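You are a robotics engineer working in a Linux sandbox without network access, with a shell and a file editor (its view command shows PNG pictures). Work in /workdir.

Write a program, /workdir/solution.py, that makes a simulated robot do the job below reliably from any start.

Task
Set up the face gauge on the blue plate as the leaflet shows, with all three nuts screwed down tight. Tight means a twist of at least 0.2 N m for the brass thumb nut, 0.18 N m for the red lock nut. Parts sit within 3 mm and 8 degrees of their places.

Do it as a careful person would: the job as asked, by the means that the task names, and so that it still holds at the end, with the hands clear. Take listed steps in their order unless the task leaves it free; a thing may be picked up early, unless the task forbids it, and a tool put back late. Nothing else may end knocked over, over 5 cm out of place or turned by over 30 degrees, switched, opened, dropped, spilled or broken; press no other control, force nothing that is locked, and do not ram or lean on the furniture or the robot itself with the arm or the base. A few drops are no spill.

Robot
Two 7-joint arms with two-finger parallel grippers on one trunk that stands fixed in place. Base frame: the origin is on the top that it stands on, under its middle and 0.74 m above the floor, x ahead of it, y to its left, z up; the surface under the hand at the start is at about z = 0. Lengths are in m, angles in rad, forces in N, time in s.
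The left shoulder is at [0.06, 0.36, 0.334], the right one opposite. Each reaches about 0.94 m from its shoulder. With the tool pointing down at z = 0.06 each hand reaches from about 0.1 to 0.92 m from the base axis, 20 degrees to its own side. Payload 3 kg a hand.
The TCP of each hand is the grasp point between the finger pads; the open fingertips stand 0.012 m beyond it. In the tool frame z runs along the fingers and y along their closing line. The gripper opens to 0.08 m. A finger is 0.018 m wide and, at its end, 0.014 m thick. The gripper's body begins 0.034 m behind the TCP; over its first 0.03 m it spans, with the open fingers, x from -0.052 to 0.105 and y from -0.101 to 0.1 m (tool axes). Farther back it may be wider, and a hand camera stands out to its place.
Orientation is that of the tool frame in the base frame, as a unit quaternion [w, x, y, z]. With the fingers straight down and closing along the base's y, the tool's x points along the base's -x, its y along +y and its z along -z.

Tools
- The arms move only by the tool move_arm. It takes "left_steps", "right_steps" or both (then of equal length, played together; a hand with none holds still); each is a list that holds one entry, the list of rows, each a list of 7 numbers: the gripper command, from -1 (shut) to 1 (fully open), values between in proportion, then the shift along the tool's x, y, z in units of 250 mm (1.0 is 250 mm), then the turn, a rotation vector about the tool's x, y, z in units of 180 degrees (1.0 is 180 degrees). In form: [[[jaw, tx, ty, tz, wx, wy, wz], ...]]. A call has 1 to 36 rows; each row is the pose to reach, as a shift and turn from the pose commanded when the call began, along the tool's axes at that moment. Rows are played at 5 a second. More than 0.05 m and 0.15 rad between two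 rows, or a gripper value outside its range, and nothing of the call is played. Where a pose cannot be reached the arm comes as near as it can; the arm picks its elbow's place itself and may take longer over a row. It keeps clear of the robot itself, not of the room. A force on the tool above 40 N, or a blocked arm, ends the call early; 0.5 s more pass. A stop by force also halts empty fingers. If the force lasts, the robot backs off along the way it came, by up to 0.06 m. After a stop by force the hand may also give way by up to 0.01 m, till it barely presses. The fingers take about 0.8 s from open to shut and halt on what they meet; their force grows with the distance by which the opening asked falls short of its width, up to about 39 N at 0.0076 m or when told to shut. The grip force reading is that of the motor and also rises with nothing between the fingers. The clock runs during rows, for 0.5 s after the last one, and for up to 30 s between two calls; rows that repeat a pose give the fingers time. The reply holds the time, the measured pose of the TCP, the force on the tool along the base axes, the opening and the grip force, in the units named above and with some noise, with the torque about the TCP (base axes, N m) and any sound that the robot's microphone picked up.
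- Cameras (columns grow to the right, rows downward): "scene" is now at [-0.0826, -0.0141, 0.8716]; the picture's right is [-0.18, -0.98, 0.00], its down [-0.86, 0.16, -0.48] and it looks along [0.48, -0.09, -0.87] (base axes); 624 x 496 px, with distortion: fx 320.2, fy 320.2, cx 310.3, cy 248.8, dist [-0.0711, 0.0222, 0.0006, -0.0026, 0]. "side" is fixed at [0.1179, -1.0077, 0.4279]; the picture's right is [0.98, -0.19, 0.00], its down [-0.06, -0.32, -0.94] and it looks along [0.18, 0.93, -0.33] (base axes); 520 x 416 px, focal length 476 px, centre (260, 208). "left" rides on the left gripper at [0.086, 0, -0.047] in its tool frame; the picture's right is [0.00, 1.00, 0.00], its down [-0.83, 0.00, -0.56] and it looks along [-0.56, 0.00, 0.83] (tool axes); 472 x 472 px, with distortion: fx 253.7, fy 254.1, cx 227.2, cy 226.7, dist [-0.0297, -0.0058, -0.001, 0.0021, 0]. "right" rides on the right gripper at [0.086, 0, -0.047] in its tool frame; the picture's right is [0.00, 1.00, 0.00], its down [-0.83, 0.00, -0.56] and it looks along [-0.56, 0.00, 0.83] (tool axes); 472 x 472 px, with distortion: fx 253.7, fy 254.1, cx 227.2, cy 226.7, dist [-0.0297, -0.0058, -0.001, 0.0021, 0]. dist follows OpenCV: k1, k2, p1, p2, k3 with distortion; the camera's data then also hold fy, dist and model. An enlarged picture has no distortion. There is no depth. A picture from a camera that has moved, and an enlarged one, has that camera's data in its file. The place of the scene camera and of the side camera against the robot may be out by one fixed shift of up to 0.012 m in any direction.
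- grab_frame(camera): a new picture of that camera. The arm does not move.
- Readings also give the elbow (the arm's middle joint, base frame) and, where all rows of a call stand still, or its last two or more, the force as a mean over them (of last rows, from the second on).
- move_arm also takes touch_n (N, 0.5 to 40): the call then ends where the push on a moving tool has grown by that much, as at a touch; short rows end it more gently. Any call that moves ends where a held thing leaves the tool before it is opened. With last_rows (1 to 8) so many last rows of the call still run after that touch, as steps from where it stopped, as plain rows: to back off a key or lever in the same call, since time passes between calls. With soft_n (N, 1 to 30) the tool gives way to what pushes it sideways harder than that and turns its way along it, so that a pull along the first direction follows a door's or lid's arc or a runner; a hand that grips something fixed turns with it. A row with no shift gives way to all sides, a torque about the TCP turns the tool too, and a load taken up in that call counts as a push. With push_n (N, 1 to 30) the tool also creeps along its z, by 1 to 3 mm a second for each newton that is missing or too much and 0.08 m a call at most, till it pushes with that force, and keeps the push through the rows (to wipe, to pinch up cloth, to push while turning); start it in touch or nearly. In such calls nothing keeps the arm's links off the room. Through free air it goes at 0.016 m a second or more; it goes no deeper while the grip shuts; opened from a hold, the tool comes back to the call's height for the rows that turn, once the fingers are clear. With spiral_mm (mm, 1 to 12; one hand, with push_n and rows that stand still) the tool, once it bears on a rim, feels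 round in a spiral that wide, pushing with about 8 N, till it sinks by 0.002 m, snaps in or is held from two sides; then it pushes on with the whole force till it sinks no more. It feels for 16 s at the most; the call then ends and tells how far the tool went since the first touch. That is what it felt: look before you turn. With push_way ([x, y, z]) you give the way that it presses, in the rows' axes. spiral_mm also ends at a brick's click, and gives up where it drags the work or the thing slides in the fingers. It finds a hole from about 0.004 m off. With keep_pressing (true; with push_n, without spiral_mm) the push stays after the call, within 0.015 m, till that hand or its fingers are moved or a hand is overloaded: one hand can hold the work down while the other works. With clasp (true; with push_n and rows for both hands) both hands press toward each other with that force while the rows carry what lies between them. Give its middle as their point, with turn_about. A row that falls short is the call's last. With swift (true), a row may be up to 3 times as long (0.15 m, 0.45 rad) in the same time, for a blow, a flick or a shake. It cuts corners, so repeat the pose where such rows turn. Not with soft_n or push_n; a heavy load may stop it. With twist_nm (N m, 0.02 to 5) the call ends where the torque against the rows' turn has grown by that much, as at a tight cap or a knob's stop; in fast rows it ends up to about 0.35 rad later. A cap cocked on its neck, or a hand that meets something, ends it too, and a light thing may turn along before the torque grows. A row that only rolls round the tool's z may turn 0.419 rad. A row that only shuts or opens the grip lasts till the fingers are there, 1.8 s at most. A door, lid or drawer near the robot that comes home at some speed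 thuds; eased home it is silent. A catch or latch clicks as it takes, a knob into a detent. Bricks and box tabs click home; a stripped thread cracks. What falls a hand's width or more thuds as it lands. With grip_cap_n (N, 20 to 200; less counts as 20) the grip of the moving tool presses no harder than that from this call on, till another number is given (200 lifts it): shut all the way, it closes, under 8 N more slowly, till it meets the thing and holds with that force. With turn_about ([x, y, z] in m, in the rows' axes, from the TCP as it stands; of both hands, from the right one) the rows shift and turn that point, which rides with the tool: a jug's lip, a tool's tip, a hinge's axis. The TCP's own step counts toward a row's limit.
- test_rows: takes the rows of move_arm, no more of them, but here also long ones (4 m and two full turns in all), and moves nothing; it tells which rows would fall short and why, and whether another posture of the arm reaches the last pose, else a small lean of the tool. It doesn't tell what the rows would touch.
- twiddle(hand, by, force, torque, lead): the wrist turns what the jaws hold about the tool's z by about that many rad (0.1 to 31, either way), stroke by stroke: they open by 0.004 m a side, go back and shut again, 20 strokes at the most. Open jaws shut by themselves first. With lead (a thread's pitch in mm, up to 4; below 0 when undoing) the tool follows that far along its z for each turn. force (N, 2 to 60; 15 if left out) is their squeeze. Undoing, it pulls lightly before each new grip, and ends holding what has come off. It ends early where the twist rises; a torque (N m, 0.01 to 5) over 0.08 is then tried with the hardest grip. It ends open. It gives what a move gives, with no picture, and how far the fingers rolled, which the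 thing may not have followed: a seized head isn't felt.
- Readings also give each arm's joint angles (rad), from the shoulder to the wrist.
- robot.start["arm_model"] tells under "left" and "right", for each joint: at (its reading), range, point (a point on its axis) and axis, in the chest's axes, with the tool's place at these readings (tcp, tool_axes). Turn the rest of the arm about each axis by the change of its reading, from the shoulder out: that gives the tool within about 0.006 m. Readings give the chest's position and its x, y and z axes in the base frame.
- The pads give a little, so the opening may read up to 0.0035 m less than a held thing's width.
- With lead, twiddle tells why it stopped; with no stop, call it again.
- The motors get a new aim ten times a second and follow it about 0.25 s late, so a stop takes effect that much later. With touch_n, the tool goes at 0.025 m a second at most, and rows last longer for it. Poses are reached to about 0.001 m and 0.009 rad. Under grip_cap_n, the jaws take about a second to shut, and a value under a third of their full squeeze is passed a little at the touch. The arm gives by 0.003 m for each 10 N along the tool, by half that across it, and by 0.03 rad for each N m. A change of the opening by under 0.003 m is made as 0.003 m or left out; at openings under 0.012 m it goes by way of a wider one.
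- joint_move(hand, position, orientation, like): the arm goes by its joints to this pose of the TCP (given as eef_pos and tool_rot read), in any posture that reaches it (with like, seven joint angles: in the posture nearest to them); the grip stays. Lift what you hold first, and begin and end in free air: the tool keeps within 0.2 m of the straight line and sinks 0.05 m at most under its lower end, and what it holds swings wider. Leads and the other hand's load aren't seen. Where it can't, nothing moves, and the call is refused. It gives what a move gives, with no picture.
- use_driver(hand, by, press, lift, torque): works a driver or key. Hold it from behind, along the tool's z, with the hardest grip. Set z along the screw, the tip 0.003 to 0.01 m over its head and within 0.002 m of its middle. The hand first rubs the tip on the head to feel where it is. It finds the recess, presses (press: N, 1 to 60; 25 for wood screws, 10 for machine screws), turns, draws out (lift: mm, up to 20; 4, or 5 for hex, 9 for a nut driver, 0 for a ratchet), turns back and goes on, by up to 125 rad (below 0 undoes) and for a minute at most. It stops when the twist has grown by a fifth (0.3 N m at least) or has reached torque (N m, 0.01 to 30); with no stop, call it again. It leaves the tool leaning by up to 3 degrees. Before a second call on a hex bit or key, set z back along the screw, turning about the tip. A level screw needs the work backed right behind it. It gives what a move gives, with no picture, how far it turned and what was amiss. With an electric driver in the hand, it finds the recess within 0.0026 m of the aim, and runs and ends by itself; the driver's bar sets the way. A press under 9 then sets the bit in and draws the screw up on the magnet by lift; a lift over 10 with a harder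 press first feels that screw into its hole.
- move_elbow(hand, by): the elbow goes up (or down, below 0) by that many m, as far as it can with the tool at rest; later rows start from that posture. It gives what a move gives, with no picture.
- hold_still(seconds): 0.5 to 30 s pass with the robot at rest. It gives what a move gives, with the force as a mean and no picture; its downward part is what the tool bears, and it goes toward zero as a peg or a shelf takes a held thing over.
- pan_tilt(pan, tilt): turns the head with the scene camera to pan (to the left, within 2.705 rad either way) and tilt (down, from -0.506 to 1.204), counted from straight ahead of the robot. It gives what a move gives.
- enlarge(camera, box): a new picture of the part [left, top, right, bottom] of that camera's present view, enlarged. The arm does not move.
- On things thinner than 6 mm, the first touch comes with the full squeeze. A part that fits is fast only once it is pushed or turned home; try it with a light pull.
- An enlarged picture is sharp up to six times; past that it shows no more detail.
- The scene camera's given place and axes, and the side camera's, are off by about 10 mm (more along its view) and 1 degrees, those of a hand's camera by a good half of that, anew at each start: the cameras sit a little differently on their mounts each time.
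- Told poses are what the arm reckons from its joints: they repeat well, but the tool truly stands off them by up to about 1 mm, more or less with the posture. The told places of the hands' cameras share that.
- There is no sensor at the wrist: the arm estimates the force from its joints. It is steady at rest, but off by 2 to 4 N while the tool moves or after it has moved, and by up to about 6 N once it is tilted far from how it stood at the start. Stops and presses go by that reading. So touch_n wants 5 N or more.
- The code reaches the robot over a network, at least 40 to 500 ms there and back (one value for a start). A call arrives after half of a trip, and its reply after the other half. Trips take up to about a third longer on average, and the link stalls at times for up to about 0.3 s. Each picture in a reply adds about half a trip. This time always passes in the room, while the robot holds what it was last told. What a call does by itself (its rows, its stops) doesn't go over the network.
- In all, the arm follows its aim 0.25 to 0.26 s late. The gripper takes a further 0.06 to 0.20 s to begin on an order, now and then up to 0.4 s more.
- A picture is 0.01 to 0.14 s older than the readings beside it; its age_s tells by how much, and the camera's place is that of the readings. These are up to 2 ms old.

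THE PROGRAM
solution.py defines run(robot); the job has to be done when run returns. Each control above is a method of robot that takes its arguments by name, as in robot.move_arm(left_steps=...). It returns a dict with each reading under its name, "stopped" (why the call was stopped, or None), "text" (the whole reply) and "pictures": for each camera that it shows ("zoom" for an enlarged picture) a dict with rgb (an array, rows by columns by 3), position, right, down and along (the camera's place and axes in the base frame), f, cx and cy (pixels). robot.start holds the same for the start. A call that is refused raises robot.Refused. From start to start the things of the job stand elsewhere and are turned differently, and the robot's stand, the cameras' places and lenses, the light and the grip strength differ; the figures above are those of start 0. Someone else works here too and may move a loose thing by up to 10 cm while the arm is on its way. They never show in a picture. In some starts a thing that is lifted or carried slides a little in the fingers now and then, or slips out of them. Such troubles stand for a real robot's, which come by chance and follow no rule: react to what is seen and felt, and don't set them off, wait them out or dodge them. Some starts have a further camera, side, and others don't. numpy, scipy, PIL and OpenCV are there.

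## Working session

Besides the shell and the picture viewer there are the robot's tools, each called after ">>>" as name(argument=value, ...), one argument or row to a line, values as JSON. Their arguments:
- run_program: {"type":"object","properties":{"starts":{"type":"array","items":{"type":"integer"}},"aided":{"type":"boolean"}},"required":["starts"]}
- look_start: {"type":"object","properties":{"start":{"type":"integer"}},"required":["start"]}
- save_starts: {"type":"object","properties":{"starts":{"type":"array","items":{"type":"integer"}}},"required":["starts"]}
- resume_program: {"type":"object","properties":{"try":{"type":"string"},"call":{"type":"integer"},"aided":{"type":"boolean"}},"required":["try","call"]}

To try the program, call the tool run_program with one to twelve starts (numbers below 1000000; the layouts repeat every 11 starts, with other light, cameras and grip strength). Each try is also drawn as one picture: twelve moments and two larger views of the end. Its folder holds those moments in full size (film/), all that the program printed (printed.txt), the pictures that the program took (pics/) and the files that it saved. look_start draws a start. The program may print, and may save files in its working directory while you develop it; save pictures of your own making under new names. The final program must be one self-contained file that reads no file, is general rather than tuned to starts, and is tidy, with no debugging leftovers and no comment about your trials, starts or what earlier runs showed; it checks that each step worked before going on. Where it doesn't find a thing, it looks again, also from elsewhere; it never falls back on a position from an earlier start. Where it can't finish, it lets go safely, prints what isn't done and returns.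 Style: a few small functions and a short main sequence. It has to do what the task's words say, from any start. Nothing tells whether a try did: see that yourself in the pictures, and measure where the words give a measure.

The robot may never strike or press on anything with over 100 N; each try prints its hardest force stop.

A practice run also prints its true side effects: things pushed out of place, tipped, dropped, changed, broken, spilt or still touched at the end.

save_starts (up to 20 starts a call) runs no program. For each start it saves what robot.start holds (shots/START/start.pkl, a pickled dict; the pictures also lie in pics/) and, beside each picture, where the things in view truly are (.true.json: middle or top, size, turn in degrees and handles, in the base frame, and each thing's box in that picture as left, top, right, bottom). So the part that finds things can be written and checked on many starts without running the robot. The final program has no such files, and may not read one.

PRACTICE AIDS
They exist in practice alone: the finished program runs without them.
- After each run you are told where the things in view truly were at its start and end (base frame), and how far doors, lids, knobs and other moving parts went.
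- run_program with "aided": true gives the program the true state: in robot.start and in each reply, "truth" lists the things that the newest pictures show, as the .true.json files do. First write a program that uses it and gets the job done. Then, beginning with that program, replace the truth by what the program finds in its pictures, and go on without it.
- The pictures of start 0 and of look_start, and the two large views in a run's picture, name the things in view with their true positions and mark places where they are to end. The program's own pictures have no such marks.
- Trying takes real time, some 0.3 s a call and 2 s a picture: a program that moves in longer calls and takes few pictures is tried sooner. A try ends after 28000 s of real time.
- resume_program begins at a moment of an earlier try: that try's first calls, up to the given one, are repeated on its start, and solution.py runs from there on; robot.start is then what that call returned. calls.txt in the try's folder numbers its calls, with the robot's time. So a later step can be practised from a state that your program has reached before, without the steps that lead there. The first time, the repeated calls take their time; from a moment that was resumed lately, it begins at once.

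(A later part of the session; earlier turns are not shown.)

>>> run_program(
  starts=[6006,6007,6008,6009,6010,6011,6012,6013,6014,6015,6016],
)

```text
start 6006: the program ran to its end; ended at 1785 s after 637 calls; force stops 0; side effects: none; picture: runs/037_start6006/film.png
truly, at the start (base frame, m): rest button middle [0.146, 0.073, 0.012], turned 83.0 degrees; rest button middle [0.204, -0.111, 0.012], turned -16.0 degrees; rest button middle [0.353, 0.062, 0.006], turned 91.0 degrees; centring pilot middle [0.308, 0.009, 0.019], turned 44.0 degrees; green-banded ring middle [0.447, -0.402, 0.008], turned -4.0 degrees; riser sleeve middle [0.289, -0.276, 0.014], turned -121.0 degrees; strap clamp middle [0.138, -0.066, 0.006], turned -81.0 degrees; riser sleeve middle [0.382, -0.468, 0.014], turned -30.0 degrees; strap clamp middle [0.474, -0.173, 0.006], turned -56.0 degrees; square column middle [0.307, 0.102, 0.056], turned -91.0 degrees; dial gauge middle [0.462, -0.019, 0.015], turned -128.0 degrees; brass thumb nut middle [0.321, -0.401, 0.008], turned 93.0 degrees; brass thumb nut middle [0.174, -0.157, 0.008], turned 173.0 degrees; red lock nut middle [0.416, -0.319, 0.008], turned -51.0 degrees; leaflet middle [0.628, -0.205, 0.133], turned -90.0 degrees; dial stand middle [0.425, 0.09, 0.025], turned -90.0 degrees
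truly, at the end (base frame, m): rest button middle [0.285, -0.093, 0.022], turned -127.0 degrees; rest button middle [0.314, -0.11, 0.022], turned 20.0 degrees; rest button middle [0.285, -0.127, 0.022], turned -157.0 degrees; centring pilot middle [0.295, -0.11, 0.032], turned -26.0 degrees; green-banded ring middle [0.295, -0.11, 0.042], turned 71.0 degrees; riser sleeve middle [0.295, -0.061, 0.036], turned -92.0 degrees; strap clamp middle [0.295, -0.061, 0.055], turned 88.0 degrees; riser sleeve middle [0.295, -0.16, 0.036], turned 59.0 degrees; strap clamp middle [0.295, -0.159, 0.055], turned -91.0 degrees; square column middle [0.372, -0.11, 0.056], turned -92.0 degrees; dial gauge middle [0.345, -0.109, 0.096], turned -91.0 degrees; brass thumb nut middle [0.295, -0.16, 0.068], turned -17.0 degrees; brass thumb nut middle [0.295, -0.06, 0.068], turned -120.0 degrees; red lock nut middle [0.372, -0.11, 0.102], turned -47.0 degrees
button: the fingers did not close on the button
The face gauge is set up and its three nuts are tight.

start 6007: the program ran to its end; ended at 1851 s after 595 calls; force stops 0; side effects: none; picture: runs/037_start6007/film.png
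truly, at the start (base frame, m): rest button middle [0.135, 0.172, 0.012], turned 163.0 degrees; rest button middle [0.457, 0.045, 0.012], turned -16.0 degrees; rest button middle [0.412, 0.122, 0.012], turned -98.0 degrees; centring pilot middle [0.426, 0.324, 0.025], turned -140.0 degrees; green-banded ring middle [0.132, -0.081, 0.008], turned 12.0 degrees; riser sleeve middle [0.398, -0.341, 0.014], turned -44.0 degrees; strap clamp middle [0.116, 0.083, 0.006], turned 141.0 degrees; riser sleeve middle [0.212, -0.268, 0.014], turned 145.0 degrees; strap clamp middle [0.374, -0.239, 0.006], turned 159.0 degrees; square column middle [0.269, 0.181, 0.056], turned -88.0 degrees; dial gauge middle [0.449, -0.063, 0.015], turned 174.0 degrees; brass thumb nut middle [0.2, -0.056, 0.008], turned 37.0 degrees; brass thumb nut middle [0.366, -0.419, 0.008], turned 122.0 degrees; red lock nut middle [0.191, -0.199, 0.008], turned -117.0 degrees; leaflet middle [0.628, -0.076, 0.133], turned -91.0 degrees; dial stand middle [0.425, 0.19, 0.025], turned -90.0 degrees
truly, at the end (base frame, m): rest button middle [0.285, -0.027, 0.022], turned 177.0 degrees; rest button middle [0.315, -0.01, 0.022], turned -76.0 degrees; rest button middle [0.285, 0.007, 0.022], turned -173.0 degrees; centring pilot middle [0.295, -0.01, 0.032], turned 57.0 degrees; green-banded ring middle [0.295, -0.01, 0.042], turned 41.0 degrees; riser sleeve middle [0.295, -0.059, 0.036], turned -47.0 degrees; strap clamp middle [0.295, -0.059, 0.055], turned -91.0 degrees; riser sleeve middle [0.295, 0.04, 0.036], turned 158.0 degrees; strap clamp middle [0.295, 0.039, 0.055], turned 89.0 degrees; square column middle [0.372, -0.01, 0.056], turned -90.0 degrees; dial gauge middle [0.345, -0.01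, 0.096], turned -90.0 degrees; brass thumb nut middle [0.295, 0.04, 0.068], turned -1.0 degrees; brass thumb nut middle [0.295, -0.06, 0.068], turned 103.0 degrees; red lock nut middle [0.371, -0.01, 0.102], turned 72.0 degrees
pilot: the pilot is not where it was seen
The face gauge is set up and its three nuts are tight.

start 6008: the program ran to its end; ended at 1653 s after 620 calls; force stops 0; side effects: none; picture: runs/037_start6008/film.png
truly, at the start (base frame, m): rest button middle [0.249, 0.205, 0.012], turned 35.0 degrees; rest button middle [0.441, 0.183, 0.012], turned 104.0 degrees; rest button middle [0.16, 0.258, 0.012], turned 139.0 degrees; centring pilot middle [0.393, 0.405, 0.025], turned 50.0 degrees; green-banded ring middle [0.275, -0.127, 0.008], turned -81.0 degrees; riser sleeve middle [0.14, 0.12, 0.014], turned -130.0 degrees; strap clamp middle [0.347, -0.255, 0.006], turned 36.0 degrees; riser sleeve middle [0.059, -0.189, 0.014], turned 32.0 degrees; strap clamp middle [0.457, 0.017, 0.006], turned 89.0 degrees; square column middle [0.332, 0.301, 0.056], turned -90.0 degrees; dial gauge middle [0.192, 0.296, 0.015], turned 90.0 degrees; brass thumb nut middle [0.211, 0.099, 0.008], turned 23.0 degrees; brass thumb nut middle [0.143, 0.062, 0.008], turned -138.0 degrees; red lock nut middle [0.178, -0.04, 0.008], turned -156.0 degrees; leaflet middle [0.616, 0.118, 0.133], turned -87.0 degrees; dial stand middle [0.425, 0.29, 0.025], turned -90.0 degrees
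truly, at the end (base frame, m): rest button middle [0.315, 0.09, 0.022], turned -14.0 degrees; rest button middle [0.285, 0.107, 0.022], turned -76.0 degrees; rest button middle [0.285, 0.073, 0.022], turned -109.0 degrees; centring pilot middle [0.295, 0.09, 0.032], turned -25.0 degrees; green-banded ring middle [0.295, 0.09, 0.042], turned -80.0 degrees; riser sleeve middle [0.295, 0.14, 0.036], turned 180.0 degrees; strap clamp middle [0.295, 0.14, 0.055], turned 90.0 degrees; riser sleeve middle [0.295, 0.04, 0.036], turned 61.0 degrees; strap clamp middle [0.295, 0.041, 0.055], turned -90.0 degrees; square column middle [0.372, 0.09, 0.056], turned -90.0 degrees; dial gauge middle [0.345, 0.09, 0.096], turned -90.0 degrees; brass thumb nut middle [0.295, 0.14, 0.068], turned 71.0 degrees; brass thumb nut middle [0.295, 0.04, 0.068], turned 111.0 degrees; red lock nut middle [0.371, 0.09, 0.102], turned -145.0 degrees
sleeve: the sleeve is not in the fingers
sleeve: the sleeve is not in the fingers
brass nut: the brass nut is not in the fingers
brass nut: the brass nut is not in the fingers
The face gauge is set up and its three nuts are tight.

start 6009: the program ran to its end; ended at 1787 s after 701 calls; force stops 0; side effects: none; picture: runs/037_start6009/film.png
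truly, at the start (base frame, m): rest button middle [0.128, 0.251, 0.012], turned -125.0 degrees; rest button middle [0.175, 0.032, 0.006], turned 90.0 degrees; rest button middle [0.398, -0.041, 0.012], turned -115.0 degrees; centring pilot middle [0.147, 0.086, 0.012], turned 90.0 degrees; green-banded ring middle [0.181, -0.348, 0.008], turned -165.0 degrees; riser sleeve middle [0.118, 0.12, 0.014], turned 168.0 degrees; strap clamp middle [0.231, -0.138, 0.006], turned 116.0 degrees; riser sleeve middle [0.14, -0.061, 0.014], turned 137.0 degrees; strap clamp middle [0.106, 0.021, 0.006], turned 146.0 degrees; square column middle [0.259, 0.277, 0.056], turned -84.0 degrees; dial gauge middle [0.344, 0.018, 0.042], turned 131.0 degrees; brass thumb nut middle [0.343, -0.113, 0.008], turned -173.0 degrees; brass thumb nut middle [0.194, -0.221, 0.008], turned 96.0 degrees; red lock nut middle [0.068, -0.187, 0.008], turned -3.0 degrees; leaflet middle [0.556, -0.109, 0.133], turned -97.0 degrees; dial stand middle [0.375, 0.24, 0.025], turned -90.0 degrees
truly, at the end (base frame, m): rest button middle [0.235, 0.057, 0.022], turned 116.0 degrees; rest button middle [0.235, 0.023, 0.022], turned 131.0 degrees; rest button middle [0.265, 0.04, 0.022], turned -144.0 degrees; centring pilot middle [0.245, 0.04, 0.032], turned 129.0 degrees; green-banded ring middle [0.245, 0.04, 0.042], turned 45.0 degrees; riser sleeve middle [0.245, 0.09, 0.036], turned 109.0 degrees; strap clamp middle [0.245, 0.09, 0.055], turned 90.0 degrees; riser sleeve middle [0.245, -0.01, 0.036], turned -162.0 degrees; strap clamp middle [0.245, -0.009, 0.055], turned -91.0 degrees; square column middle [0.322, 0.04, 0.056], turned -91.0 degrees; dial gauge middle [0.295, 0.04, 0.096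], turned -91.0 degrees; brass thumb nut middle [0.245, 0.09, 0.068], turned -177.0 degrees; brass thumb nut middle [0.245, -0.01, 0.068], turned 149.0 degrees; red lock nut middle [0.321, 0.04, 0.102], turned 38.0 degrees
brass nut: the fingers did not close on the brass nut
The face gauge is set up and its three nuts are tight.

start 6010: the program ran to its end; ended at 1516 s after 635 calls; force stops 0; side effects: none; picture: runs/037_start6010/film.png
truly, at the start (base frame, m): rest button middle [0.2, 0.225, 0.012], turned -22.0 degrees; rest button middle [0.34, 0.109, 0.006], turned 180.0 degrees; rest button middle [0.224, -0.027, 0.012], turned 124.0 degrees; centring pilot middle [0.464, 0.08, 0.025], turned 108.0 degrees; green-banded ring middle [0.291, -0.201, 0.008], turned 55.0 degrees; riser sleeve middle [0.184, -0.266, 0.014], turned 94.0 degrees; strap clamp middle [0.383, -0.187, 0.006], turned -71.0 degrees; riser sleeve middle [0.266, -0.114, 0.014], turned 135.0 degrees; strap clamp middle [0.227, -0.319, 0.006], turned 92.0 degrees; square column middle [0.331, 0.202, 0.056], turned -92.0 degrees; dial gauge middle [0.469, -0.098, 0.015], turned 162.0 degrees; brass thumb nut middle [0.17, -0.024, 0.008], turned -26.0 degrees; brass thumb nut middle [0.073, -0.143, 0.008], turned 78.0 degrees; red lock nut middle [0.186, -0.087, 0.008], turned 54.0 degrees; leaflet middle [0.62, -0.124, 0.133], turned -89.0 degrees; dial stand middle [0.425, 0.19, 0.025], turned -90.0 degrees
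truly, at the end (base frame, m): rest button middle [0.285, 0.007, 0.022], turned 94.0 degrees; rest button middle [0.285, -0.027, 0.022], turned 85.0 degrees; rest button middle [0.315, -0.01, 0.022], turned 152.0 degrees; centring pilot middle [0.295, -0.01, 0.032], turned 97.0 degrees; green-banded ring middle [0.295, -0.01, 0.042], turned 66.0 degrees; riser sleeve middle [0.294, -0.06, 0.036], turned 151.0 degrees; strap clamp middle [0.295, 0.039, 0.055], turned 89.0 degrees; riser sleeve middle [0.295, 0.041, 0.036], turned 150.0 degrees; strap clamp middle [0.295, -0.059, 0.055], turned -91.0 degrees; square column middle [0.372, -0.01, 0.056], turned -91.0 degrees; dial gauge middle [0.344, -0.01, 0.096], turned -91.0 degrees; brass thumb nut middle [0.295, 0.04, 0.068], turned -12.0 degrees; brass thumb nut middle [0.295, -0.06, 0.068], turned 119.0 degrees; red lock nut middle [0.371, -0.01, 0.102], turned 89.0 degrees
pilot: the pilot is not in the fingers
dial: the dial is not in the fingers
The face gauge is set up and its three nuts are tight.

start 6011: the program ran to its end; ended at 1389 s after 580 calls; force stops 0; side effects: none; picture: runs/037_start6011/film.png
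truly, at the start (base frame, m): rest button middle [0.214, 0.1, 0.012], turned -4.0 degrees; rest button middle [0.346, 0.297, 0.012], turned 121.0 degrees; rest button middle [0.477, 0.212, 0.012], turned 95.0 degrees; centring pilot middle [0.089, 0.002, 0.025], turned 29.0 degrees; green-banded ring middle [0.434, -0.452, 0.008], turned 149.0 degrees; riser sleeve middle [0.425, -0.118, 0.014], turned -43.0 degrees; strap clamp middle [0.154, -0.019, 0.006], turned -12.0 degrees; riser sleeve middle [0.201, -0.167, 0.014], turned 101.0 degrees; strap clamp middle [0.298, -0.317, 0.006], turned -19.0 degrees; square column middle [0.319, 0.166, 0.056], turned -89.0 degrees; dial gauge middle [0.441, -0.036, 0.031], turned 84.0 degrees; brass thumb nut middle [0.351, -0.24, 0.008], turned -90.0 degrees; brass thumb nut middle [0.275, -0.407, 0.008], turned 63.0 degrees; red lock nut middle [0.085, -0.227, 0.008], turned 119.0 degrees; leaflet middle [0.609, -0.117, 0.133], turned -91.0 degrees; dial stand middle [0.425, 0.14, 0.025], turned -90.0 degrees
truly, at the end (base frame, m): rest button middle [0.315, -0.06, 0.022], turned -95.0 degrees; rest button middle [0.285, -0.077, 0.022], turned 149.0 degrees; rest button middle [0.285, -0.043, 0.022], turned 21.0 degrees; centring pilot middle [0.295, -0.06, 0.032], turned -16.0 degrees; green-banded ring middle [0.295, -0.06, 0.042], turned -149.0 degrees; riser sleeve middle [0.295, -0.01, 0.036], turned -14.0 degrees; strap clamp middle [0.295, -0.011, 0.055], turned 90.0 degrees; riser sleeve middle [0.295, -0.11, 0.036], turned 116.0 degrees; strap clamp middle [0.294, -0.108, 0.055], turned -90.0 degrees; square column middle [0.372, -0.06, 0.056], turned -92.0 degrees; dial gauge middle [0.345, -0.059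, 0.096], turned -92.0 degrees; brass thumb nut middle [0.295, -0.01, 0.068], turned 87.0 degrees; brass thumb nut middle [0.295, -0.11, 0.068], turned -62.0 degrees; red lock nut middle [0.371, -0.06, 0.102], turned 127.0 degrees
The face gauge is set up and its three nuts are tight.

start 6012: the program ran to its end; ended at 1481 s after 580 calls; force stops 0; side effects: none; picture: runs/037_start6012/film.png
truly, at the start (base frame, m): rest button middle [0.429, 0.164, 0.012], turned 51.0 degrees; rest button middle [0.534, 0.27, 0.012], turned -166.0 degrees; rest button middle [0.337, 0.193, 0.012], turned 161.0 degrees; centring pilot middle [0.399, 0.388, 0.025], turned 131.0 degrees; green-banded ring middle [0.142, 0.154, 0.008], turned -141.0 degrees; riser sleeve middle [0.236, -0.045, 0.014], turned -118.0 degrees; strap clamp middle [0.175, -0.257, 0.006], turned -43.0 degrees; riser sleeve middle [0.435, -0.237, 0.014], turned 150.0 degrees; strap clamp middle [0.356, -0.225, 0.006], turned 124.0 degrees; square column middle [0.277, 0.286, 0.056], turned -86.0 degrees; dial gauge middle [0.352, -0.021, 0.042], turned 44.0 degrees; brass thumb nut middle [0.167, 0.018, 0.008], turned 53.0 degrees; brass thumb nut middle [0.267, -0.094, 0.008], turned 164.0 degrees; red lock nut middle [0.088, -0.071, 0.008], turned -132.0 degrees; leaflet middle [0.595, -0.062, 0.133], turned -87.0 degrees; dial stand middle [0.425, 0.29, 0.025], turned -90.0 degrees
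truly, at the end (base frame, m): rest button middle [0.285, 0.107, 0.022], turned -113.0 degrees; rest button middle [0.285, 0.073, 0.022], turned 89.0 degrees; rest button middle [0.315, 0.09, 0.022], turned -44.0 degrees; centring pilot middle [0.295, 0.09, 0.032], turned 75.0 degrees; green-banded ring middle [0.295, 0.09, 0.042], turned 170.0 degrees; riser sleeve middle [0.295, 0.14, 0.036], turned -103.0 degrees; strap clamp middle [0.295, 0.041, 0.055], turned -90.0 degrees; riser sleeve middle [0.295, 0.04, 0.036], turned -152.0 degrees; strap clamp middle [0.295, 0.14, 0.055], turned 89.0 degrees; square column middle [0.372, 0.09, 0.056], turned -90.0 degrees; dial gauge middle [0.345, 0.09, 0.096], turned -90.0 degrees; brass thumb nut middle [0.295, 0.14, 0.068], turned 30.0 degrees; brass thumb nut middle [0.295, 0.04, 0.068], turned 129.0 degrees; red lock nut middle [0.371, 0.09, 0.102], turned 55.0 degrees
The face gauge is set up and its three nuts are tight.

start 6013: the program ran to its end; ended at 1438 s after 518 calls; force stops 0; side effects: none; picture: runs/037_start6013/film.png
truly, at the start (base frame, m): rest button middle [0.119, 0.032, 0.012], turned 35.0 degrees; rest button middle [0.377, 0.331, 0.012], turned -175.0 degrees; rest button middle [0.446, 0.054, 0.012], turned 112.0 degrees; centring pilot middle [0.079, 0.195, 0.025], turned 142.0 degrees; green-banded ring middle [-0.024, -0.18, 0.008], turned 2.0 degrees; riser sleeve middle [0.391, 0.037, 0.014], turned 166.0 degrees; strap clamp middle [0.251, -0.235, 0.006], turned -118.0 degrees; riser sleeve middle [0.302, -0.093, 0.014], turned 108.0 degrees; strap clamp middle [0.159, -0.164, 0.006], turned 119.0 degrees; square column middle [0.265, 0.255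, 0.056], turned -90.0 degrees; dial gauge middle [0.345, 0.157, 0.015], turned 59.0 degrees; brass thumb nut middle [0.356, -0.119, 0.008], turned 31.0 degrees; brass thumb nut middle [0.309, -0.232, 0.008], turned -139.0 degrees; red lock nut middle [0.357, -0.172, 0.008], turned -57.0 degrees; leaflet middle [0.583, 0.01, 0.133], turned -90.0 degrees; dial stand middle [0.375, 0.24, 0.025], turned -90.0 degrees
truly, at the end (base frame, m): rest button middle [0.265, 0.04, 0.022], turned -55.0 degrees; rest button middle [0.235, 0.023, 0.022], turned 66.0 degrees; rest button middle [0.235, 0.057, 0.022], turned -37.0 degrees; centring pilot middle [0.245, 0.04, 0.032], turned 112.0 degrees; green-banded ring middle [0.245, 0.04, 0.042], turned -132.0 degrees; riser sleeve middle [0.245, 0.09, 0.036], turned -179.0 degrees; strap clamp middle [0.245, -0.009, 0.055], turned -91.0 degrees; riser sleeve middle [0.245, -0.01, 0.036], turned 123.0 degrees; strap clamp middle [0.245, 0.089, 0.055], turned 89.0 degrees; square column middle [0.322, 0.04, 0.056], turned -92.0 degrees; dial gauge middle [0.295, 0.04, 0.096], turned -91.0 degrees; brass thumb nut middle [0.245, 0.09, 0.068], turned 55.0 degrees; brass thumb nut middle [0.245, -0.01, 0.068], turned -112.0 degrees; red lock nut middle [0.322, 0.04, 0.101], turned -80.0 degrees
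ring: the right arm found no way
ring: the left arm found no way
The face gauge is set up and its three nuts are tight.

start 6014: the program ran to its end; ended at 1411 s after 553 calls; force stops 0; side effects: none; picture: runs/037_start6014/film.png
truly, at the start (base frame, m): rest button middle [0.142, -0.058, 0.012], turned -39.0 degrees; rest button middle [0.164, 0.028, 0.012], turned -24.0 degrees; rest button middle [0.448, 0.073, 0.012], turned 107.0 degrees; centring pilot middle [0.407, 0.05, 0.025], turned 67.0 degrees; green-banded ring middle [0.457, -0.031, 0.008], turned -117.0 degrees; riser sleeve middle [0.181, -0.013, 0.014], turned -68.0 degrees; strap clamp middle [0.192, -0.13, 0.006], turned -27.0 degrees; riser sleeve middle [0.331, -0.207, 0.014], turned 22.0 degrees; strap clamp middle [0.245, -0.233, 0.006], turned -117.0 degrees; square column middle [0.315, 0.169, 0.056], turned -101.0 degrees; dial gauge middle [0.095, 0.05, 0.015], turned 77.0 degrees; brass thumb nut middle [0.356, -0.253, 0.008], turned -167.0 degrees; brass thumb nut middle [0.348, -0.337, 0.008], turned -149.0 degrees; red lock nut middle [0.419, -0.208, 0.008], turned -27.0 degrees; leaflet middle [0.625, -0.204, 0.133], turned -87.0 degrees; dial stand middle [0.425, 0.14, 0.025], turned -90.0 degrees
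truly, at the end (base frame, m): rest button middle [0.314, -0.06, 0.022], turned -27.0 degrees; rest button middle [0.285, -0.043, 0.022], turned -83.0 degrees; rest button middle [0.285, -0.077, 0.022], turned -28.0 degrees; centring pilot middle [0.295, -0.06, 0.032], turned 52.0 degrees; green-banded ring middle [0.295, -0.06, 0.042], turned -132.0 degrees; riser sleeve middle [0.295, -0.01, 0.036], turned -71.0 degrees; strap clamp middle [0.296, -0.011, 0.055], turned 90.0 degrees; riser sleeve middle [0.295, -0.11, 0.036], turned 24.0 degrees; strap clamp middle [0.295, -0.109, 0.055], turned -91.0 degrees; square column middle [0.372, -0.06, 0.056], turned -92.0 degrees; dial gauge middle [0.345, -0.059, 0.096], turned -92.0 degrees; brass thumb nut middle [0.295, -0.01, 0.068], turned 7.0 degrees; brass thumb nut middle [0.295, -0.11, 0.068], turned -51.0 degrees; red lock nut middle [0.372, -0.06, 0.101], turned -54.0 degrees
The face gauge is set up and its three nuts are tight.

start 6015: the program ran to its end; ended at 1474 s after 559 calls; force stops 0; side effects: none; picture: runs/037_start6015/film.png
truly, at the start (base frame, m): rest button middle [0.072, 0.202, 0.012], turned -175.0 degrees; rest button middle [0.373, 0.006, 0.012], turned -28.0 degrees; centring pilot middle [0.123, 0.196, 0.025], turned -16.0 degrees; green-banded ring middle [0.22, -0.36, 0.008], turned 138.0 degrees; riser sleeve middle [0.393, -0.129, 0.014], turned 150.0 degrees; strap clamp middle [0.261, -0.135, 0.006], turned 128.0 degrees; riser sleeve middle [0.323, -0.255, 0.014], turned -164.0 degrees; strap clamp middle [0.121, 0.091, 0.006], turned -140.0 degrees; square column middle [0.277, 0.242, 0.056], turned -85.0 degrees; dial gauge middle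 [0.324, 0.4, 0.015], turned -11.0 degrees; brass thumb nut middle [0.189, -0.246, 0.008], turned 174.0 degrees; brass thumb nut middle [0.054, -0.201, 0.008], turned 171.0 degrees; red lock nut middle [0.417, -0.178, 0.008], turned 16.0 degrees; leaflet middle [0.554, -0.098, 0.133], turned -89.0 degrees; dial stand middle [0.375, 0.24, 0.025], turned -90.0 degrees; pin rack middle [0.251, 0.255, 0.011], turned -85.0 degrees
truly, at the end (base frame, m): rest button middle [0.235, 0.023, 0.022], turned -12.0 degrees; rest button middle [0.235, 0.057, 0.022], turned 121.0 degrees; centring pilot middle [0.245, 0.04, 0.032], turned -31.0 degrees; green-banded ring middle [0.245, 0.04, 0.042], turned 46.0 degrees; riser sleeve middle [0.245, 0.09, 0.036], turned -179.0 degrees; strap clamp middle [0.245, -0.01, 0.055], turned -91.0 degrees; riser sleeve middle [0.245, -0.01, 0.036], turned -158.0 degrees; strap clamp middle [0.245, 0.089, 0.055], turned 90.0 degrees; square column middle [0.322, 0.04, 0.056], turned -92.0 degrees; dial gauge middle [0.295, 0.04, 0.096], turned -91.0 degrees; brass thumb nut middle [0.245, 0.09, 0.068], turned -117.0 degrees; brass thumb nut middle [0.245, -0.01, 0.068], turned 179.0 degrees; red lock nut middle [0.322, 0.04, 0.101], turned -45.0 degrees
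column: the column did not go into its seat
The face gauge is set up and its three nuts are tight.

start 6016: the program ran to its end; ended at 1282 s after 560 calls; force stops 0; side effects: none; picture: runs/037_start6016/film.png
truly, at the start (base frame, m): rest button middle [0.506, 0.297, 0.012], turned -49.0 degrees; rest button middle [0.162, 0.204, 0.012], turned 112.0 degrees; rest button middle [0.484, -0.012, 0.012], turned -146.0 degrees; centring pilot middle [0.221, -0.048, 0.025], turned 146.0 degrees; green-banded ring middle [0.279, -0.166, 0.008], turned -37.0 degrees; riser sleeve middle [0.163, -0.038, 0.014], turned -172.0 degrees; strap clamp middle [0.192, 0.073, 0.006], turned 98.0 degrees; riser sleeve middle [0.369, -0.315, 0.014], turned -35.0 degrees; strap clamp middle [0.464, -0.1, 0.006], turned -26.0 degrees; square column middle [0.322, 0.22, 0.056], turned -83.0 degrees; dial gauge middle [0.328, -0.175, 0.015], turned 8.0 degrees; brass thumb nut middle [0.377, -0.457, 0.008], turned 137.0 degrees; brass thumb nut middle [0.078, -0.215, 0.008], turned -57.0 degrees; red lock nut middle [0.413, -0.196, 0.008], turned 17.0 degrees; leaflet middle [0.62, -0.082, 0.133], turned -91.0 degrees; dial stand middle [0.425, 0.19, 0.025], turned -90.0 degrees
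truly, at the end (base frame, m): rest button middle [0.285, -0.027, 0.022], turned -157.0 degrees; rest button middle [0.285, 0.007, 0.022], turned -105.0 degrees; rest button middle [0.315, -0.01, 0.022], turned -99.0 degrees; centring pilot middle [0.295, -0.01, 0.032], turned 162.0 degrees; green-banded ring middle [0.295, -0.01, 0.042], turned -46.0 degrees; riser sleeve middle [0.295, 0.04, 0.036], turned -165.0 degrees; strap clamp middle [0.295, 0.039, 0.055], turned 89.0 degrees; riser sleeve middle [0.295, -0.06, 0.036], turned -29.0 degrees; strap clamp middle [0.295, -0.059, 0.055], turned -90.0 degrees; square column middle [0.372, -0.01, 0.056], turned -90.0 degrees; dial gauge middle [0.345, -0.01, 0.096], turned -90.0 degrees; brass thumb nut middle [0.295, 0.04, 0.068], turned -166.0 degrees; brass thumb nut middle [0.295, -0.06, 0.068], turned -56.0 degrees; red lock nut middle [0.371, -0.01, 0.102], turned 28.0 degrees
The face gauge is set up and its three nuts are tight.
```

```bash
cd /workdir; ls runs/037_start6015 runs/037_start6015/pics | head -30; ls runs/037_start6015/pics | wc -l; cat dev/pics.py; grep -n "enlarge" runs/037_start6015/calls.txt | sed -n 1,50p | cut -c1-120
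```

```text
runs/037_start6015:
calls.txt
film
film.png
pics
printed.txt
solution.py

runs/037_start6015/pics:
000_left.json
000_left.png
000_right.json
000_right.png
000_scene.json
000_scene.png
000_side.json
000_side.png
008_scene.json
008_scene.png
009_zoom.json
009_zoom.png
010_zoom.json
010_zoom.png
011_zoom.json
011_zoom.png
012_zoom.json
012_zoom.png
013_zoom.json
013_zoom.png
014_zoom.json
188
# python dev/pics.py RUNDIR N N ... -> /tmp/s.png (pictures by the number in their file name)
import sys,glob,cv2,numpy as np
ims=[]
for n in sys.argv[2:]:
    f=glob.glob(f'{sys.argv[1]}/pics/{int(n):03d}_*.png')[0]; im=cv2.resize(cv2.imread(f),(472,472)); cv2.putText(im,n,(5,20),0,0.7,(0,255,255),2); ims.append(im)
while len(ims)%3 and len(ims)>3: ims.append(np.zeros_like(ims[0]))
cv2.imwrite('/tmp/s.png',np.vstack([np.hstack(ims[i:i+3]) for i in range(0,len(ims),3)]))
7:7 12.3 s enlarge
8:8 12.8 s enlarge
9:9 13.3 s enlarge
10:10 13.8 s enlarge
11:11 14.2 s enlarge
12:12 14.7 s enlarge
16:16 23.8 s enlarge
19:19 30.1 s enlarge
22:22 35.0 s enlarge
28:28 49.2 s enlarge
31:31 55.6 s enlarge
34:34 60.8 s enlarge
38:38 87.7 s enlarge
52:52 113.3 s enlarge
54:54 115.1 s enlarge
65:65 130.3 s enlarge
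67:67 132.2 s enlarge
71:71 140.8 s enlarge
85:85 166.8 s enlarge
87:87 168.6 s enlarge
94:94 178.6 s enlarge
96:96 180.4 s enlarge
101:101 197.5 s enlarge
106:106 207.6 s enlarge
121:121 238.9 s enlarge
123:123 240.7 s enlarge
134:134 256.0 s enlarge
136:136 257.8 s enlarge
140:140 270.9 s enlarge
154:154 294.6 s enlarge
156:156 296.4 s enlarge
163:163 307.0 s enlarge
165:165 308.9 s enlarge
173:173 332.6 s enlarge
189:189 362.9 s enlarge
191:191 364.7 s enlarge
202:202 380.4 s enlarge
204:204 382.2 s enlarge
210:210 398.4 s enlarge
224:224 421.8 s enlarge
226:226 423.6 s enlarge
233:233 436.3 s enlarge
235:235 438.3 s enlarge
243:243 462.4 s enlarge
257:257 487.0 s enlarge
259:259 489.1 s enlarge
270:270 506.8 s enlarge
272:272 508.7 s enlarge
279:279 526.7 s enlarge
293:293 553.0 s enlarge
```

View /workdir/runs/037_start6015/film.png

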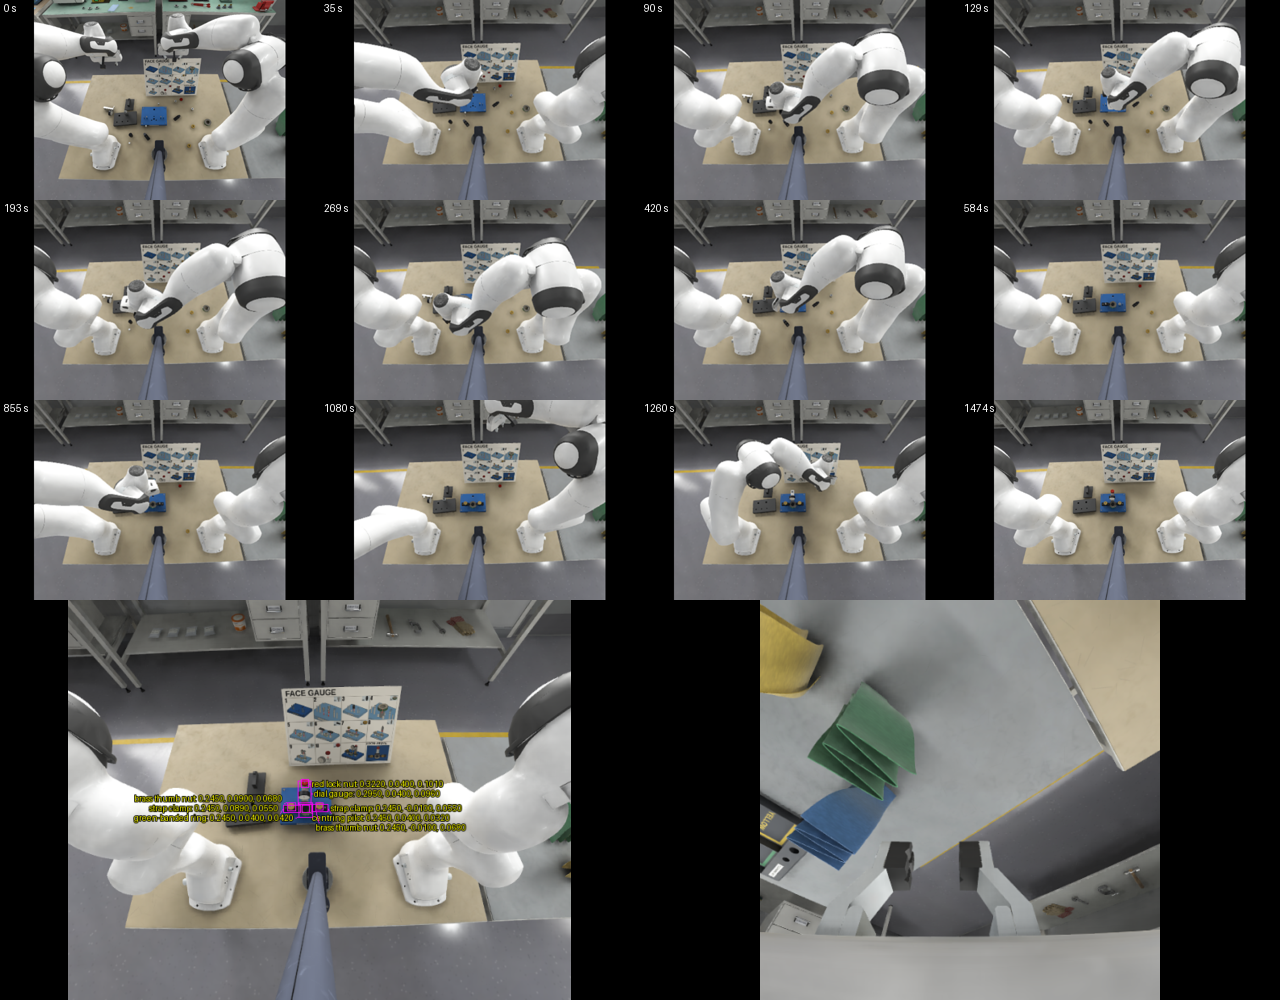

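```bash
cd /workdir && ls runs/037_start6015/pics | grep png | sed -n 18,45p | tr '\n' ' '; python dev/pics.py runs/037_start6015 $(ls runs/037_start6015/pics | grep png | sed -n 30,35p | cut -c1-3 | tr '\n' ' ')
```

```text
048_zoom.png 066_zoom.png 069_zoom.png 082_zoom.png 084_zoom.png 089_zoom.png 106_zoom.png 108_zoom.png 116_zoom.png 118_zoom.png 124_zoom.png 130_zoom.png 147_zoom.png 149_zoom.png 162_zoom.png 164_zoom.png 169_zoom.png 184_zoom.png 186_zoom.png 194_zoom.png 196_zoom.png 205_zoom.png 223_zoom.png 225_zoom.png 237_zoom.png 239_zoom.png 246_zoom.png 261_zoom.png 
```

View /tmp/s.png

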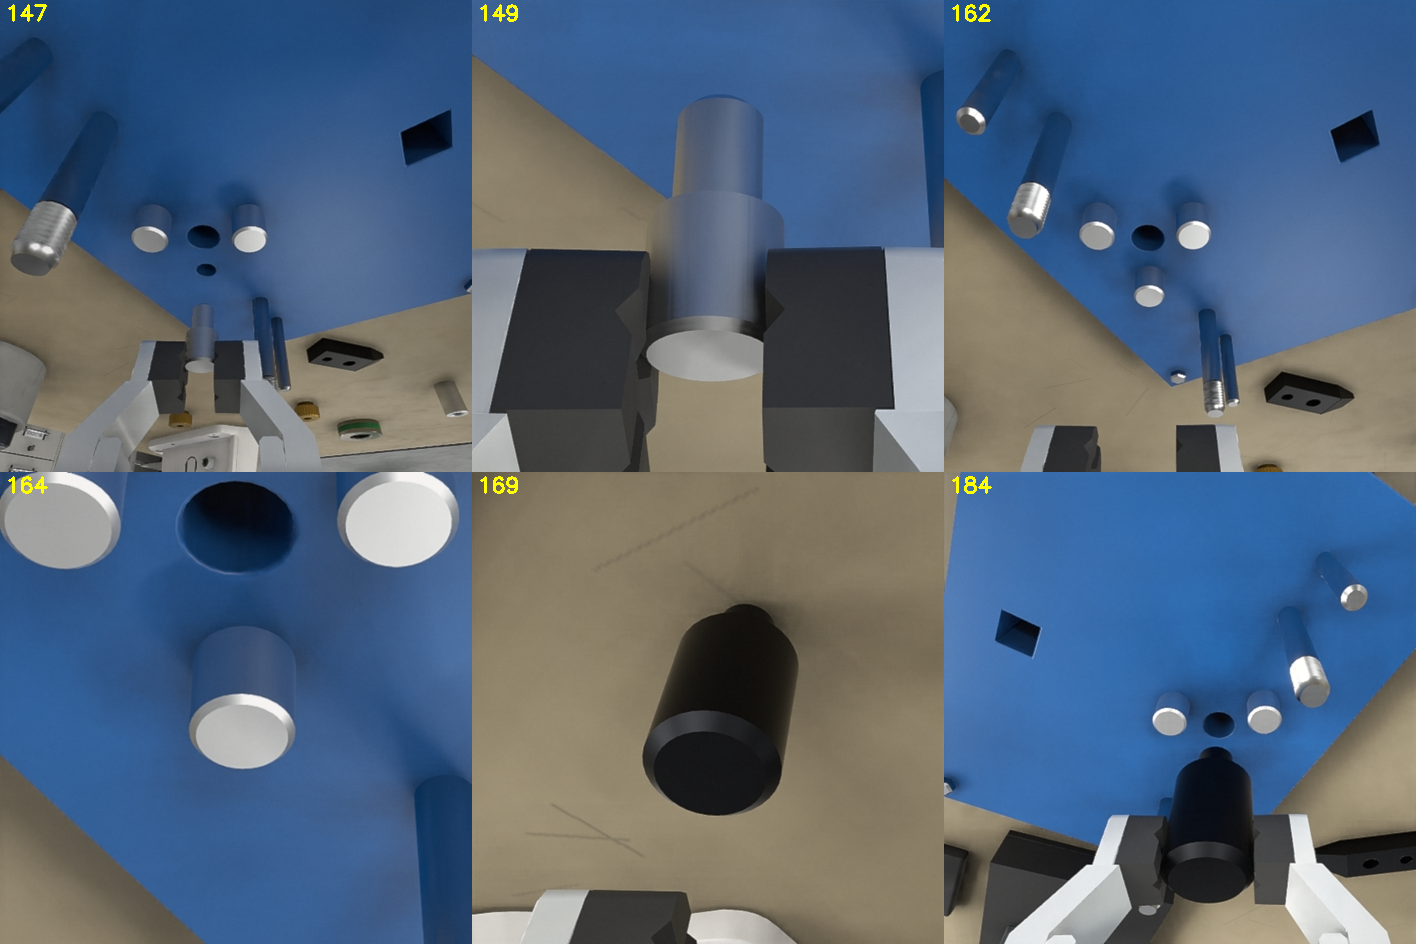

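```bash
cd /workdir && python - <<'EOF'
import glob,cv2,numpy as np
ims=[]
for s in range(6006,6017):
    f=sorted(glob.glob(f'runs/037_start{s}/pics/*_zoom.png'),key=lambda p:int(p.split('/')[-1].split('_')[0]))[-3]
    im=cv2.resize(cv2.imread(f),(380,380),interpolation=cv2.INTER_AREA); cv2.putText(im,str(s),(5,20),0,0.7,(0,255,255),2); ims.append(im)
ims.append(np.zeros_like(ims[0]))
cv2.imwrite('/tmp/s.png',np.vstack([np.hstack(ims[i:i+4]) for i in range(0,12,4)]))
EOF
grep -c twiddle runs/037_start60*/calls.txt; tail -32 runs/037_start6016/calls.txt | cut -c1-150
```

```text
runs/037_start6006/calls.txt:11
runs/037_start6007/calls.txt:17
runs/037_start6008/calls.txt:11
runs/037_start6009/calls.txt:9
runs/037_start6010/calls.txt:9
runs/037_start6011/calls.txt:9
runs/037_start6012/calls.txt:9
runs/037_start6013/calls.txt:9
runs/037_start6014/calls.txt:9
runs/037_start6015/calls.txt:9
runs/037_start6016/calls.txt:9
529 1104.4 s joint_move
530 1107.2 s move_arm
531 1108.3 s hold_still
532 1108.3 s enlarge
533 1109.5 s hold_still
534 1109.5 s enlarge
535 1110.7 s hold_still
536 1110.7 s enlarge
537 1112.1 s move_arm
538 1113.2 s move_arm
539 1114.2 s move_arm
540 1115.8 s move_arm
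541 1179.8 s twiddle
542 1180.8 s move_arm
543 1240.8 s twiddle
544 1241.8 s move_arm
545 1266.2 s twiddle
546 1266.2 s test_rows
547 1268.2 s move_arm
548 1269.6 s move_arm
549 1270.8 s move_arm
550 1272.0 s move_arm
551 1273.1 s move_arm
552 1274.3 s move_arm
553 1275.3 s hold_still
554 1275.4 s enlarge
555 1276.5 s hold_still
556 1276.5 s enlarge
557 1277.7 s hold_still
558 1277.8 s enlarge
559 1280.5 s joint_move
560 1282.5 s joint_move
```

View /tmp/s.png

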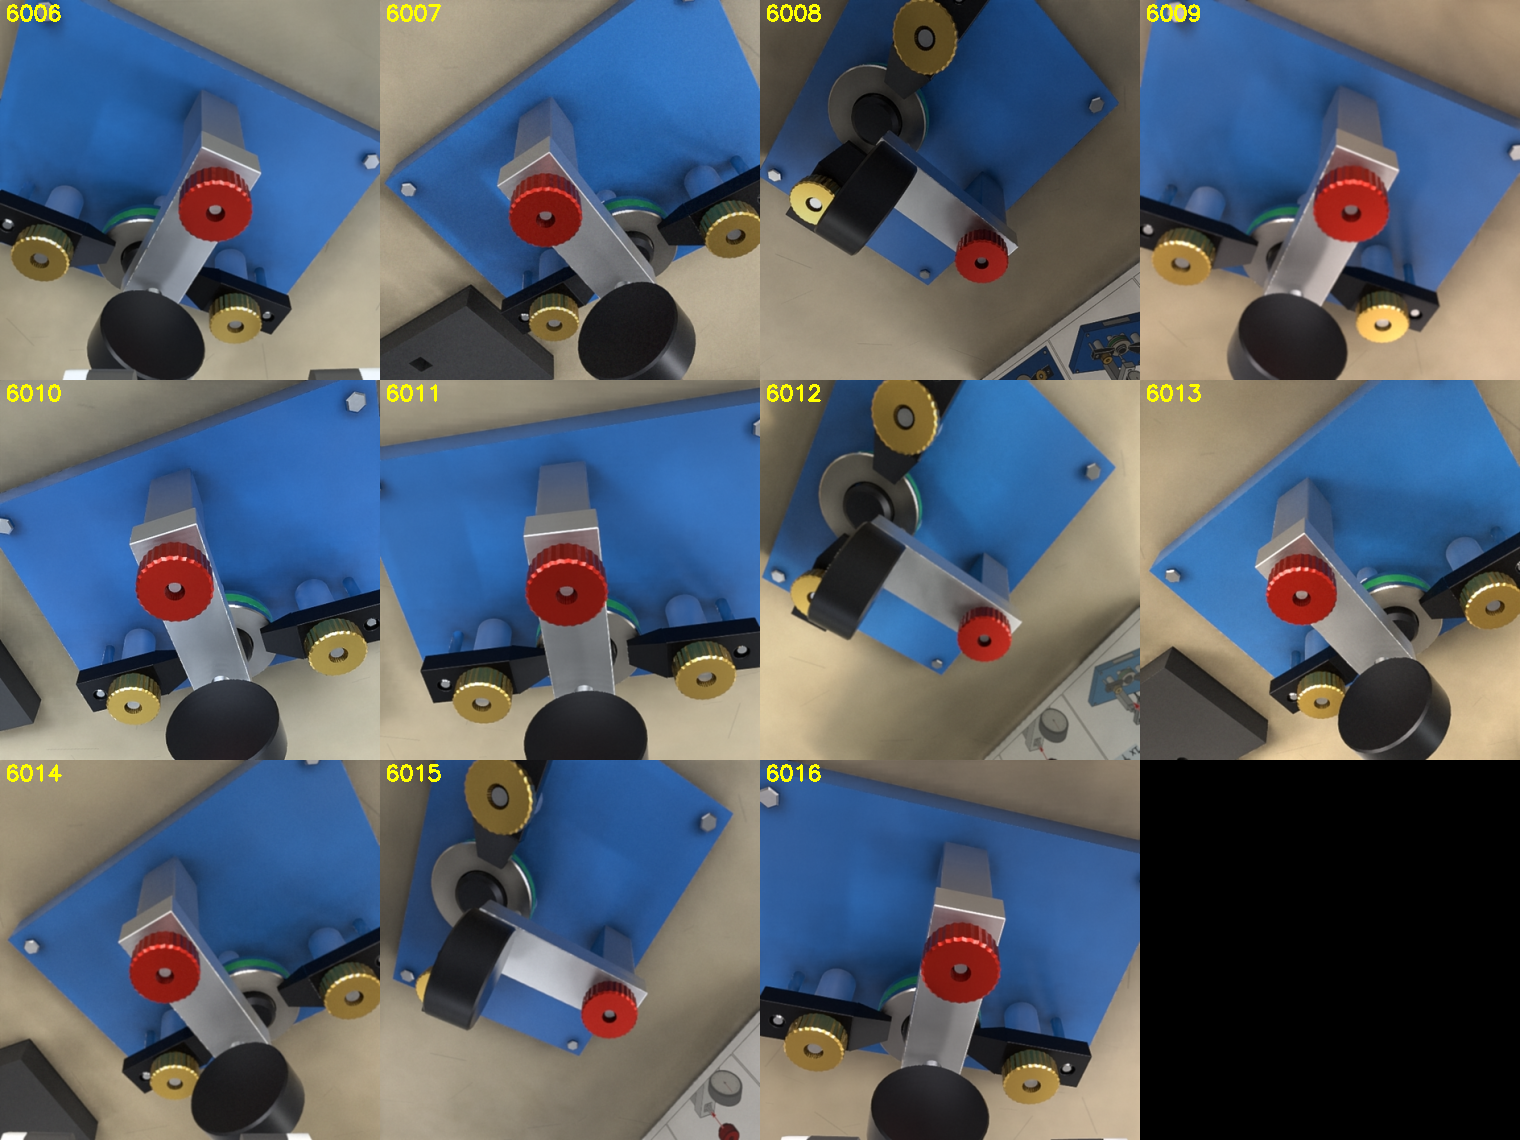

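```bash
cd /workdir && for s in 6006 6007 6008; do echo == $s; awk '{d=$2-p; p=$2; if($4=="twiddle") printf "%s(%.0fs) ", $1, d; }' runs/037_start$s/calls.txt; echo; done; for r in runs/03[24]_start*; do echo -n "$r: "; awk '{d=$2-p; p=$2; if($4=="twiddle") printf "%s(%.0f) ", $1, d; }' $r/calls.txt; echo; done
```

```text
== 6006
445(65s) 447(62s) 449(75s) 451(50s) 496(63s) 498(62s) 500(69s) 502(26s) 613(64s) 615(62s) 617(25s) 
== 6007
387(64s) 389(61s) 391(60s) 393(72s) 395(73s) 411(12s) 412(66s) 414(67s) 416(67s) 418(20s) 456(62s) 458(61s) 460(68s) 462(35s) 574(64s) 576(60s) 578(26s) 
== 6008
433(63s) 435(62s) 437(35s) 489(65s) 491(62s) 493(66s) 495(70s) 497(24s) 601(64s) 603(62s) 605(33s) 
runs/032_start4004: 436(63) 438(61) 440(77) 479(62) 481(62) 483(73) 599(64) 601(61) 603(26) 
runs/032_start4005: 397(65) 399(62) 401(34) 466(62) 468(62) 470(37) 574(64) 576(61) 578(25) 
runs/032_start4006: 387(64) 389(63) 391(34) 429(66) 431(63) 433(35) 542(66) 544(62) 546(34) 
runs/032_start4007: 583(63) 585(62) 587(35) 629(63) 631(60) 633(24) 745(62) 747(61) 749(25) 
runs/032_start4008: 450(65) 452(62) 454(44) 496(64) 498(61) 500(56) 649(65) 651(60) 653(26) 
runs/032_start4009: 356(62) 358(60) 360(24) 409(61) 411(60) 413(34) 553(63) 555(76) 
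runs/032_start4010: 408(65) 410(63) 412(36) 448(67) 450(63) 452(46) 597(65) 599(63) 601(26) 
runs/032_start4011: 371(66) 373(63) 375(34) 417(64) 419(61) 421(26) 529(63) 531(61) 533(24) 
runs/032_start4012: 415(64) 417(61) 419(24) 457(64) 459(61) 461(25) 618(64) 620(62) 622(25) 
runs/032_start4013: 354(62) 356(60) 358(64) 360(15) 396(63) 398(60) 400(34) 512(62) 514(60) 516(32) 
runs/032_start4014: 354(65) 356(63) 358(35) 429(64) 431(61) 433(71) 543(65) 545(62) 547(27) 
runs/034_start5005: 440(65) 442(61) 444(32) 485(62) 487(62) 489(66) 491(22) 603(64) 605(62) 607(25) 
runs/034_start5006: 389(62) 391(59) 393(23) 435(60) 437(70) 439(23) 550(63) 552(76) 
runs/034_start5007: 385(62) 387(60) 389(34) 423(63) 425(60) 427(33) 559(62) 561(60) 563(24) 
runs/034_start5008: 551(64) 553(62) 555(71) 589(64) 591(62) 593(24) 702(63) 704(61) 706(25) 
runs/034_start5009: 385(65) 387(63) 389(58) 431(64) 433(61) 435(32) 576(63) 578(61) 580(24) 
runs/034_start5010: 359(64) 361(61) 363(34) 410(62) 412(61) 414(45) 554(64) 556(61) 558(27) 
runs/034_start5011: 376(64) 378(62) 380(35) 418(65) 420(62) 422(35) 566(63) 568(61) 570(33) 
runs/034_start5012: 577(65) 579(62) 581(34) 623(65) 625(63) 627(24) 732(65) 734(63) 736(25) 
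runs/034_start5013: 457(64) 459(61) 461(72) 494(65) 496(61) 498(43) 679(63) 681(60) 683(24) 
runs/034_start5014: 364(64) 366(61) 368(24) 408(65) 410(62) 412(32) 533(64) 535(62) 537(25) 
runs/034_start5015: 358(65) 360(62) 362(42) 433(63) 435(60) 437(33) 550(63) 552(60) 554(24) 
```

```bash
cd /workdir && sed -n 370,432p runs/037_start6007/calls.txt | tr '\n' ';' | cut -c1-2000; echo; ls runs/037_start6007/pics | grep png | awk -F_ '$1>420 && $1<540' | tr '\n' ' '
```

```text
370 596.4 s move_arm;371 597.4 s move_arm;372 598.4 s move_arm;373 599.5 s move_arm;374 600.5 s move_arm;375 603.2 s move_arm;376 604.6 s move_arm;377 605.9 s move_arm;378 607.3 s move_arm;379 611.3 s joint_move;380 614.3 s move_arm;381 615.4 s hold_still;382 615.6 s enlarge;383 616.9 s hold_still;384 617.0 s enlarge;385 618.6 s move_arm;386 620.2 s move_arm;387 684.0 s twiddle;388 685.0 s move_arm;389 746.2 s twiddle;390 747.2 s move_arm;391 807.2 s twiddle;392 808.2 s move_arm;393 879.9 s twiddle;394 880.9 s move_arm;395 953.6 s twiddle;396 954.6 s move_arm;397 955.6 s move_arm;398 956.9 s move_arm;399 958.2 s move_arm;400 959.4 s hold_still;401 959.5 s enlarge;402 960.8 s hold_still;403 961.0 s enlarge;404 961.3 s test_rows;405 964.2 s move_arm;406 965.2 s move_arm;407 966.4 s move_arm;408 967.4 s move_arm;409 968.5 s move_arm;410 970.9 s move_arm;411 983.0 s twiddle;412 1049.2 s twiddle;413 1050.2 s move_arm;414 1117.2 s twiddle;415 1118.3 s move_arm;416 1185.2 s twiddle;417 1186.3 s move_arm;418 1206.2 s twiddle;419 1206.3 s test_rows;420 1208.2 s move_arm;421 1209.6 s move_arm;422 1213.7 s move_arm;423 1214.9 s move_arm;424 1216.2 s move_arm;425 1217.6 s move_arm;426 1218.8 s hold_still;427 1218.9 s enlarge;428 1220.2 s hold_still;429 1220.3 s enlarge;430 1228.2 s joint_move;431 1231.0 s joint_move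;432 1233.5 s joint_move;

428_zoom.png 430_zoom.png 452_zoom.png 454_zoom.png 481_zoom.png 483_zoom.png 490_zoom.png 502_zoom.png 504_zoom.png 528_zoom.png 530_zoom.png 534_zoom.png 
```

```bash
cd /workdir && python dev/pics.py runs/037_start6007 428 430 452 454 481 483
```

```text
(no output)
```

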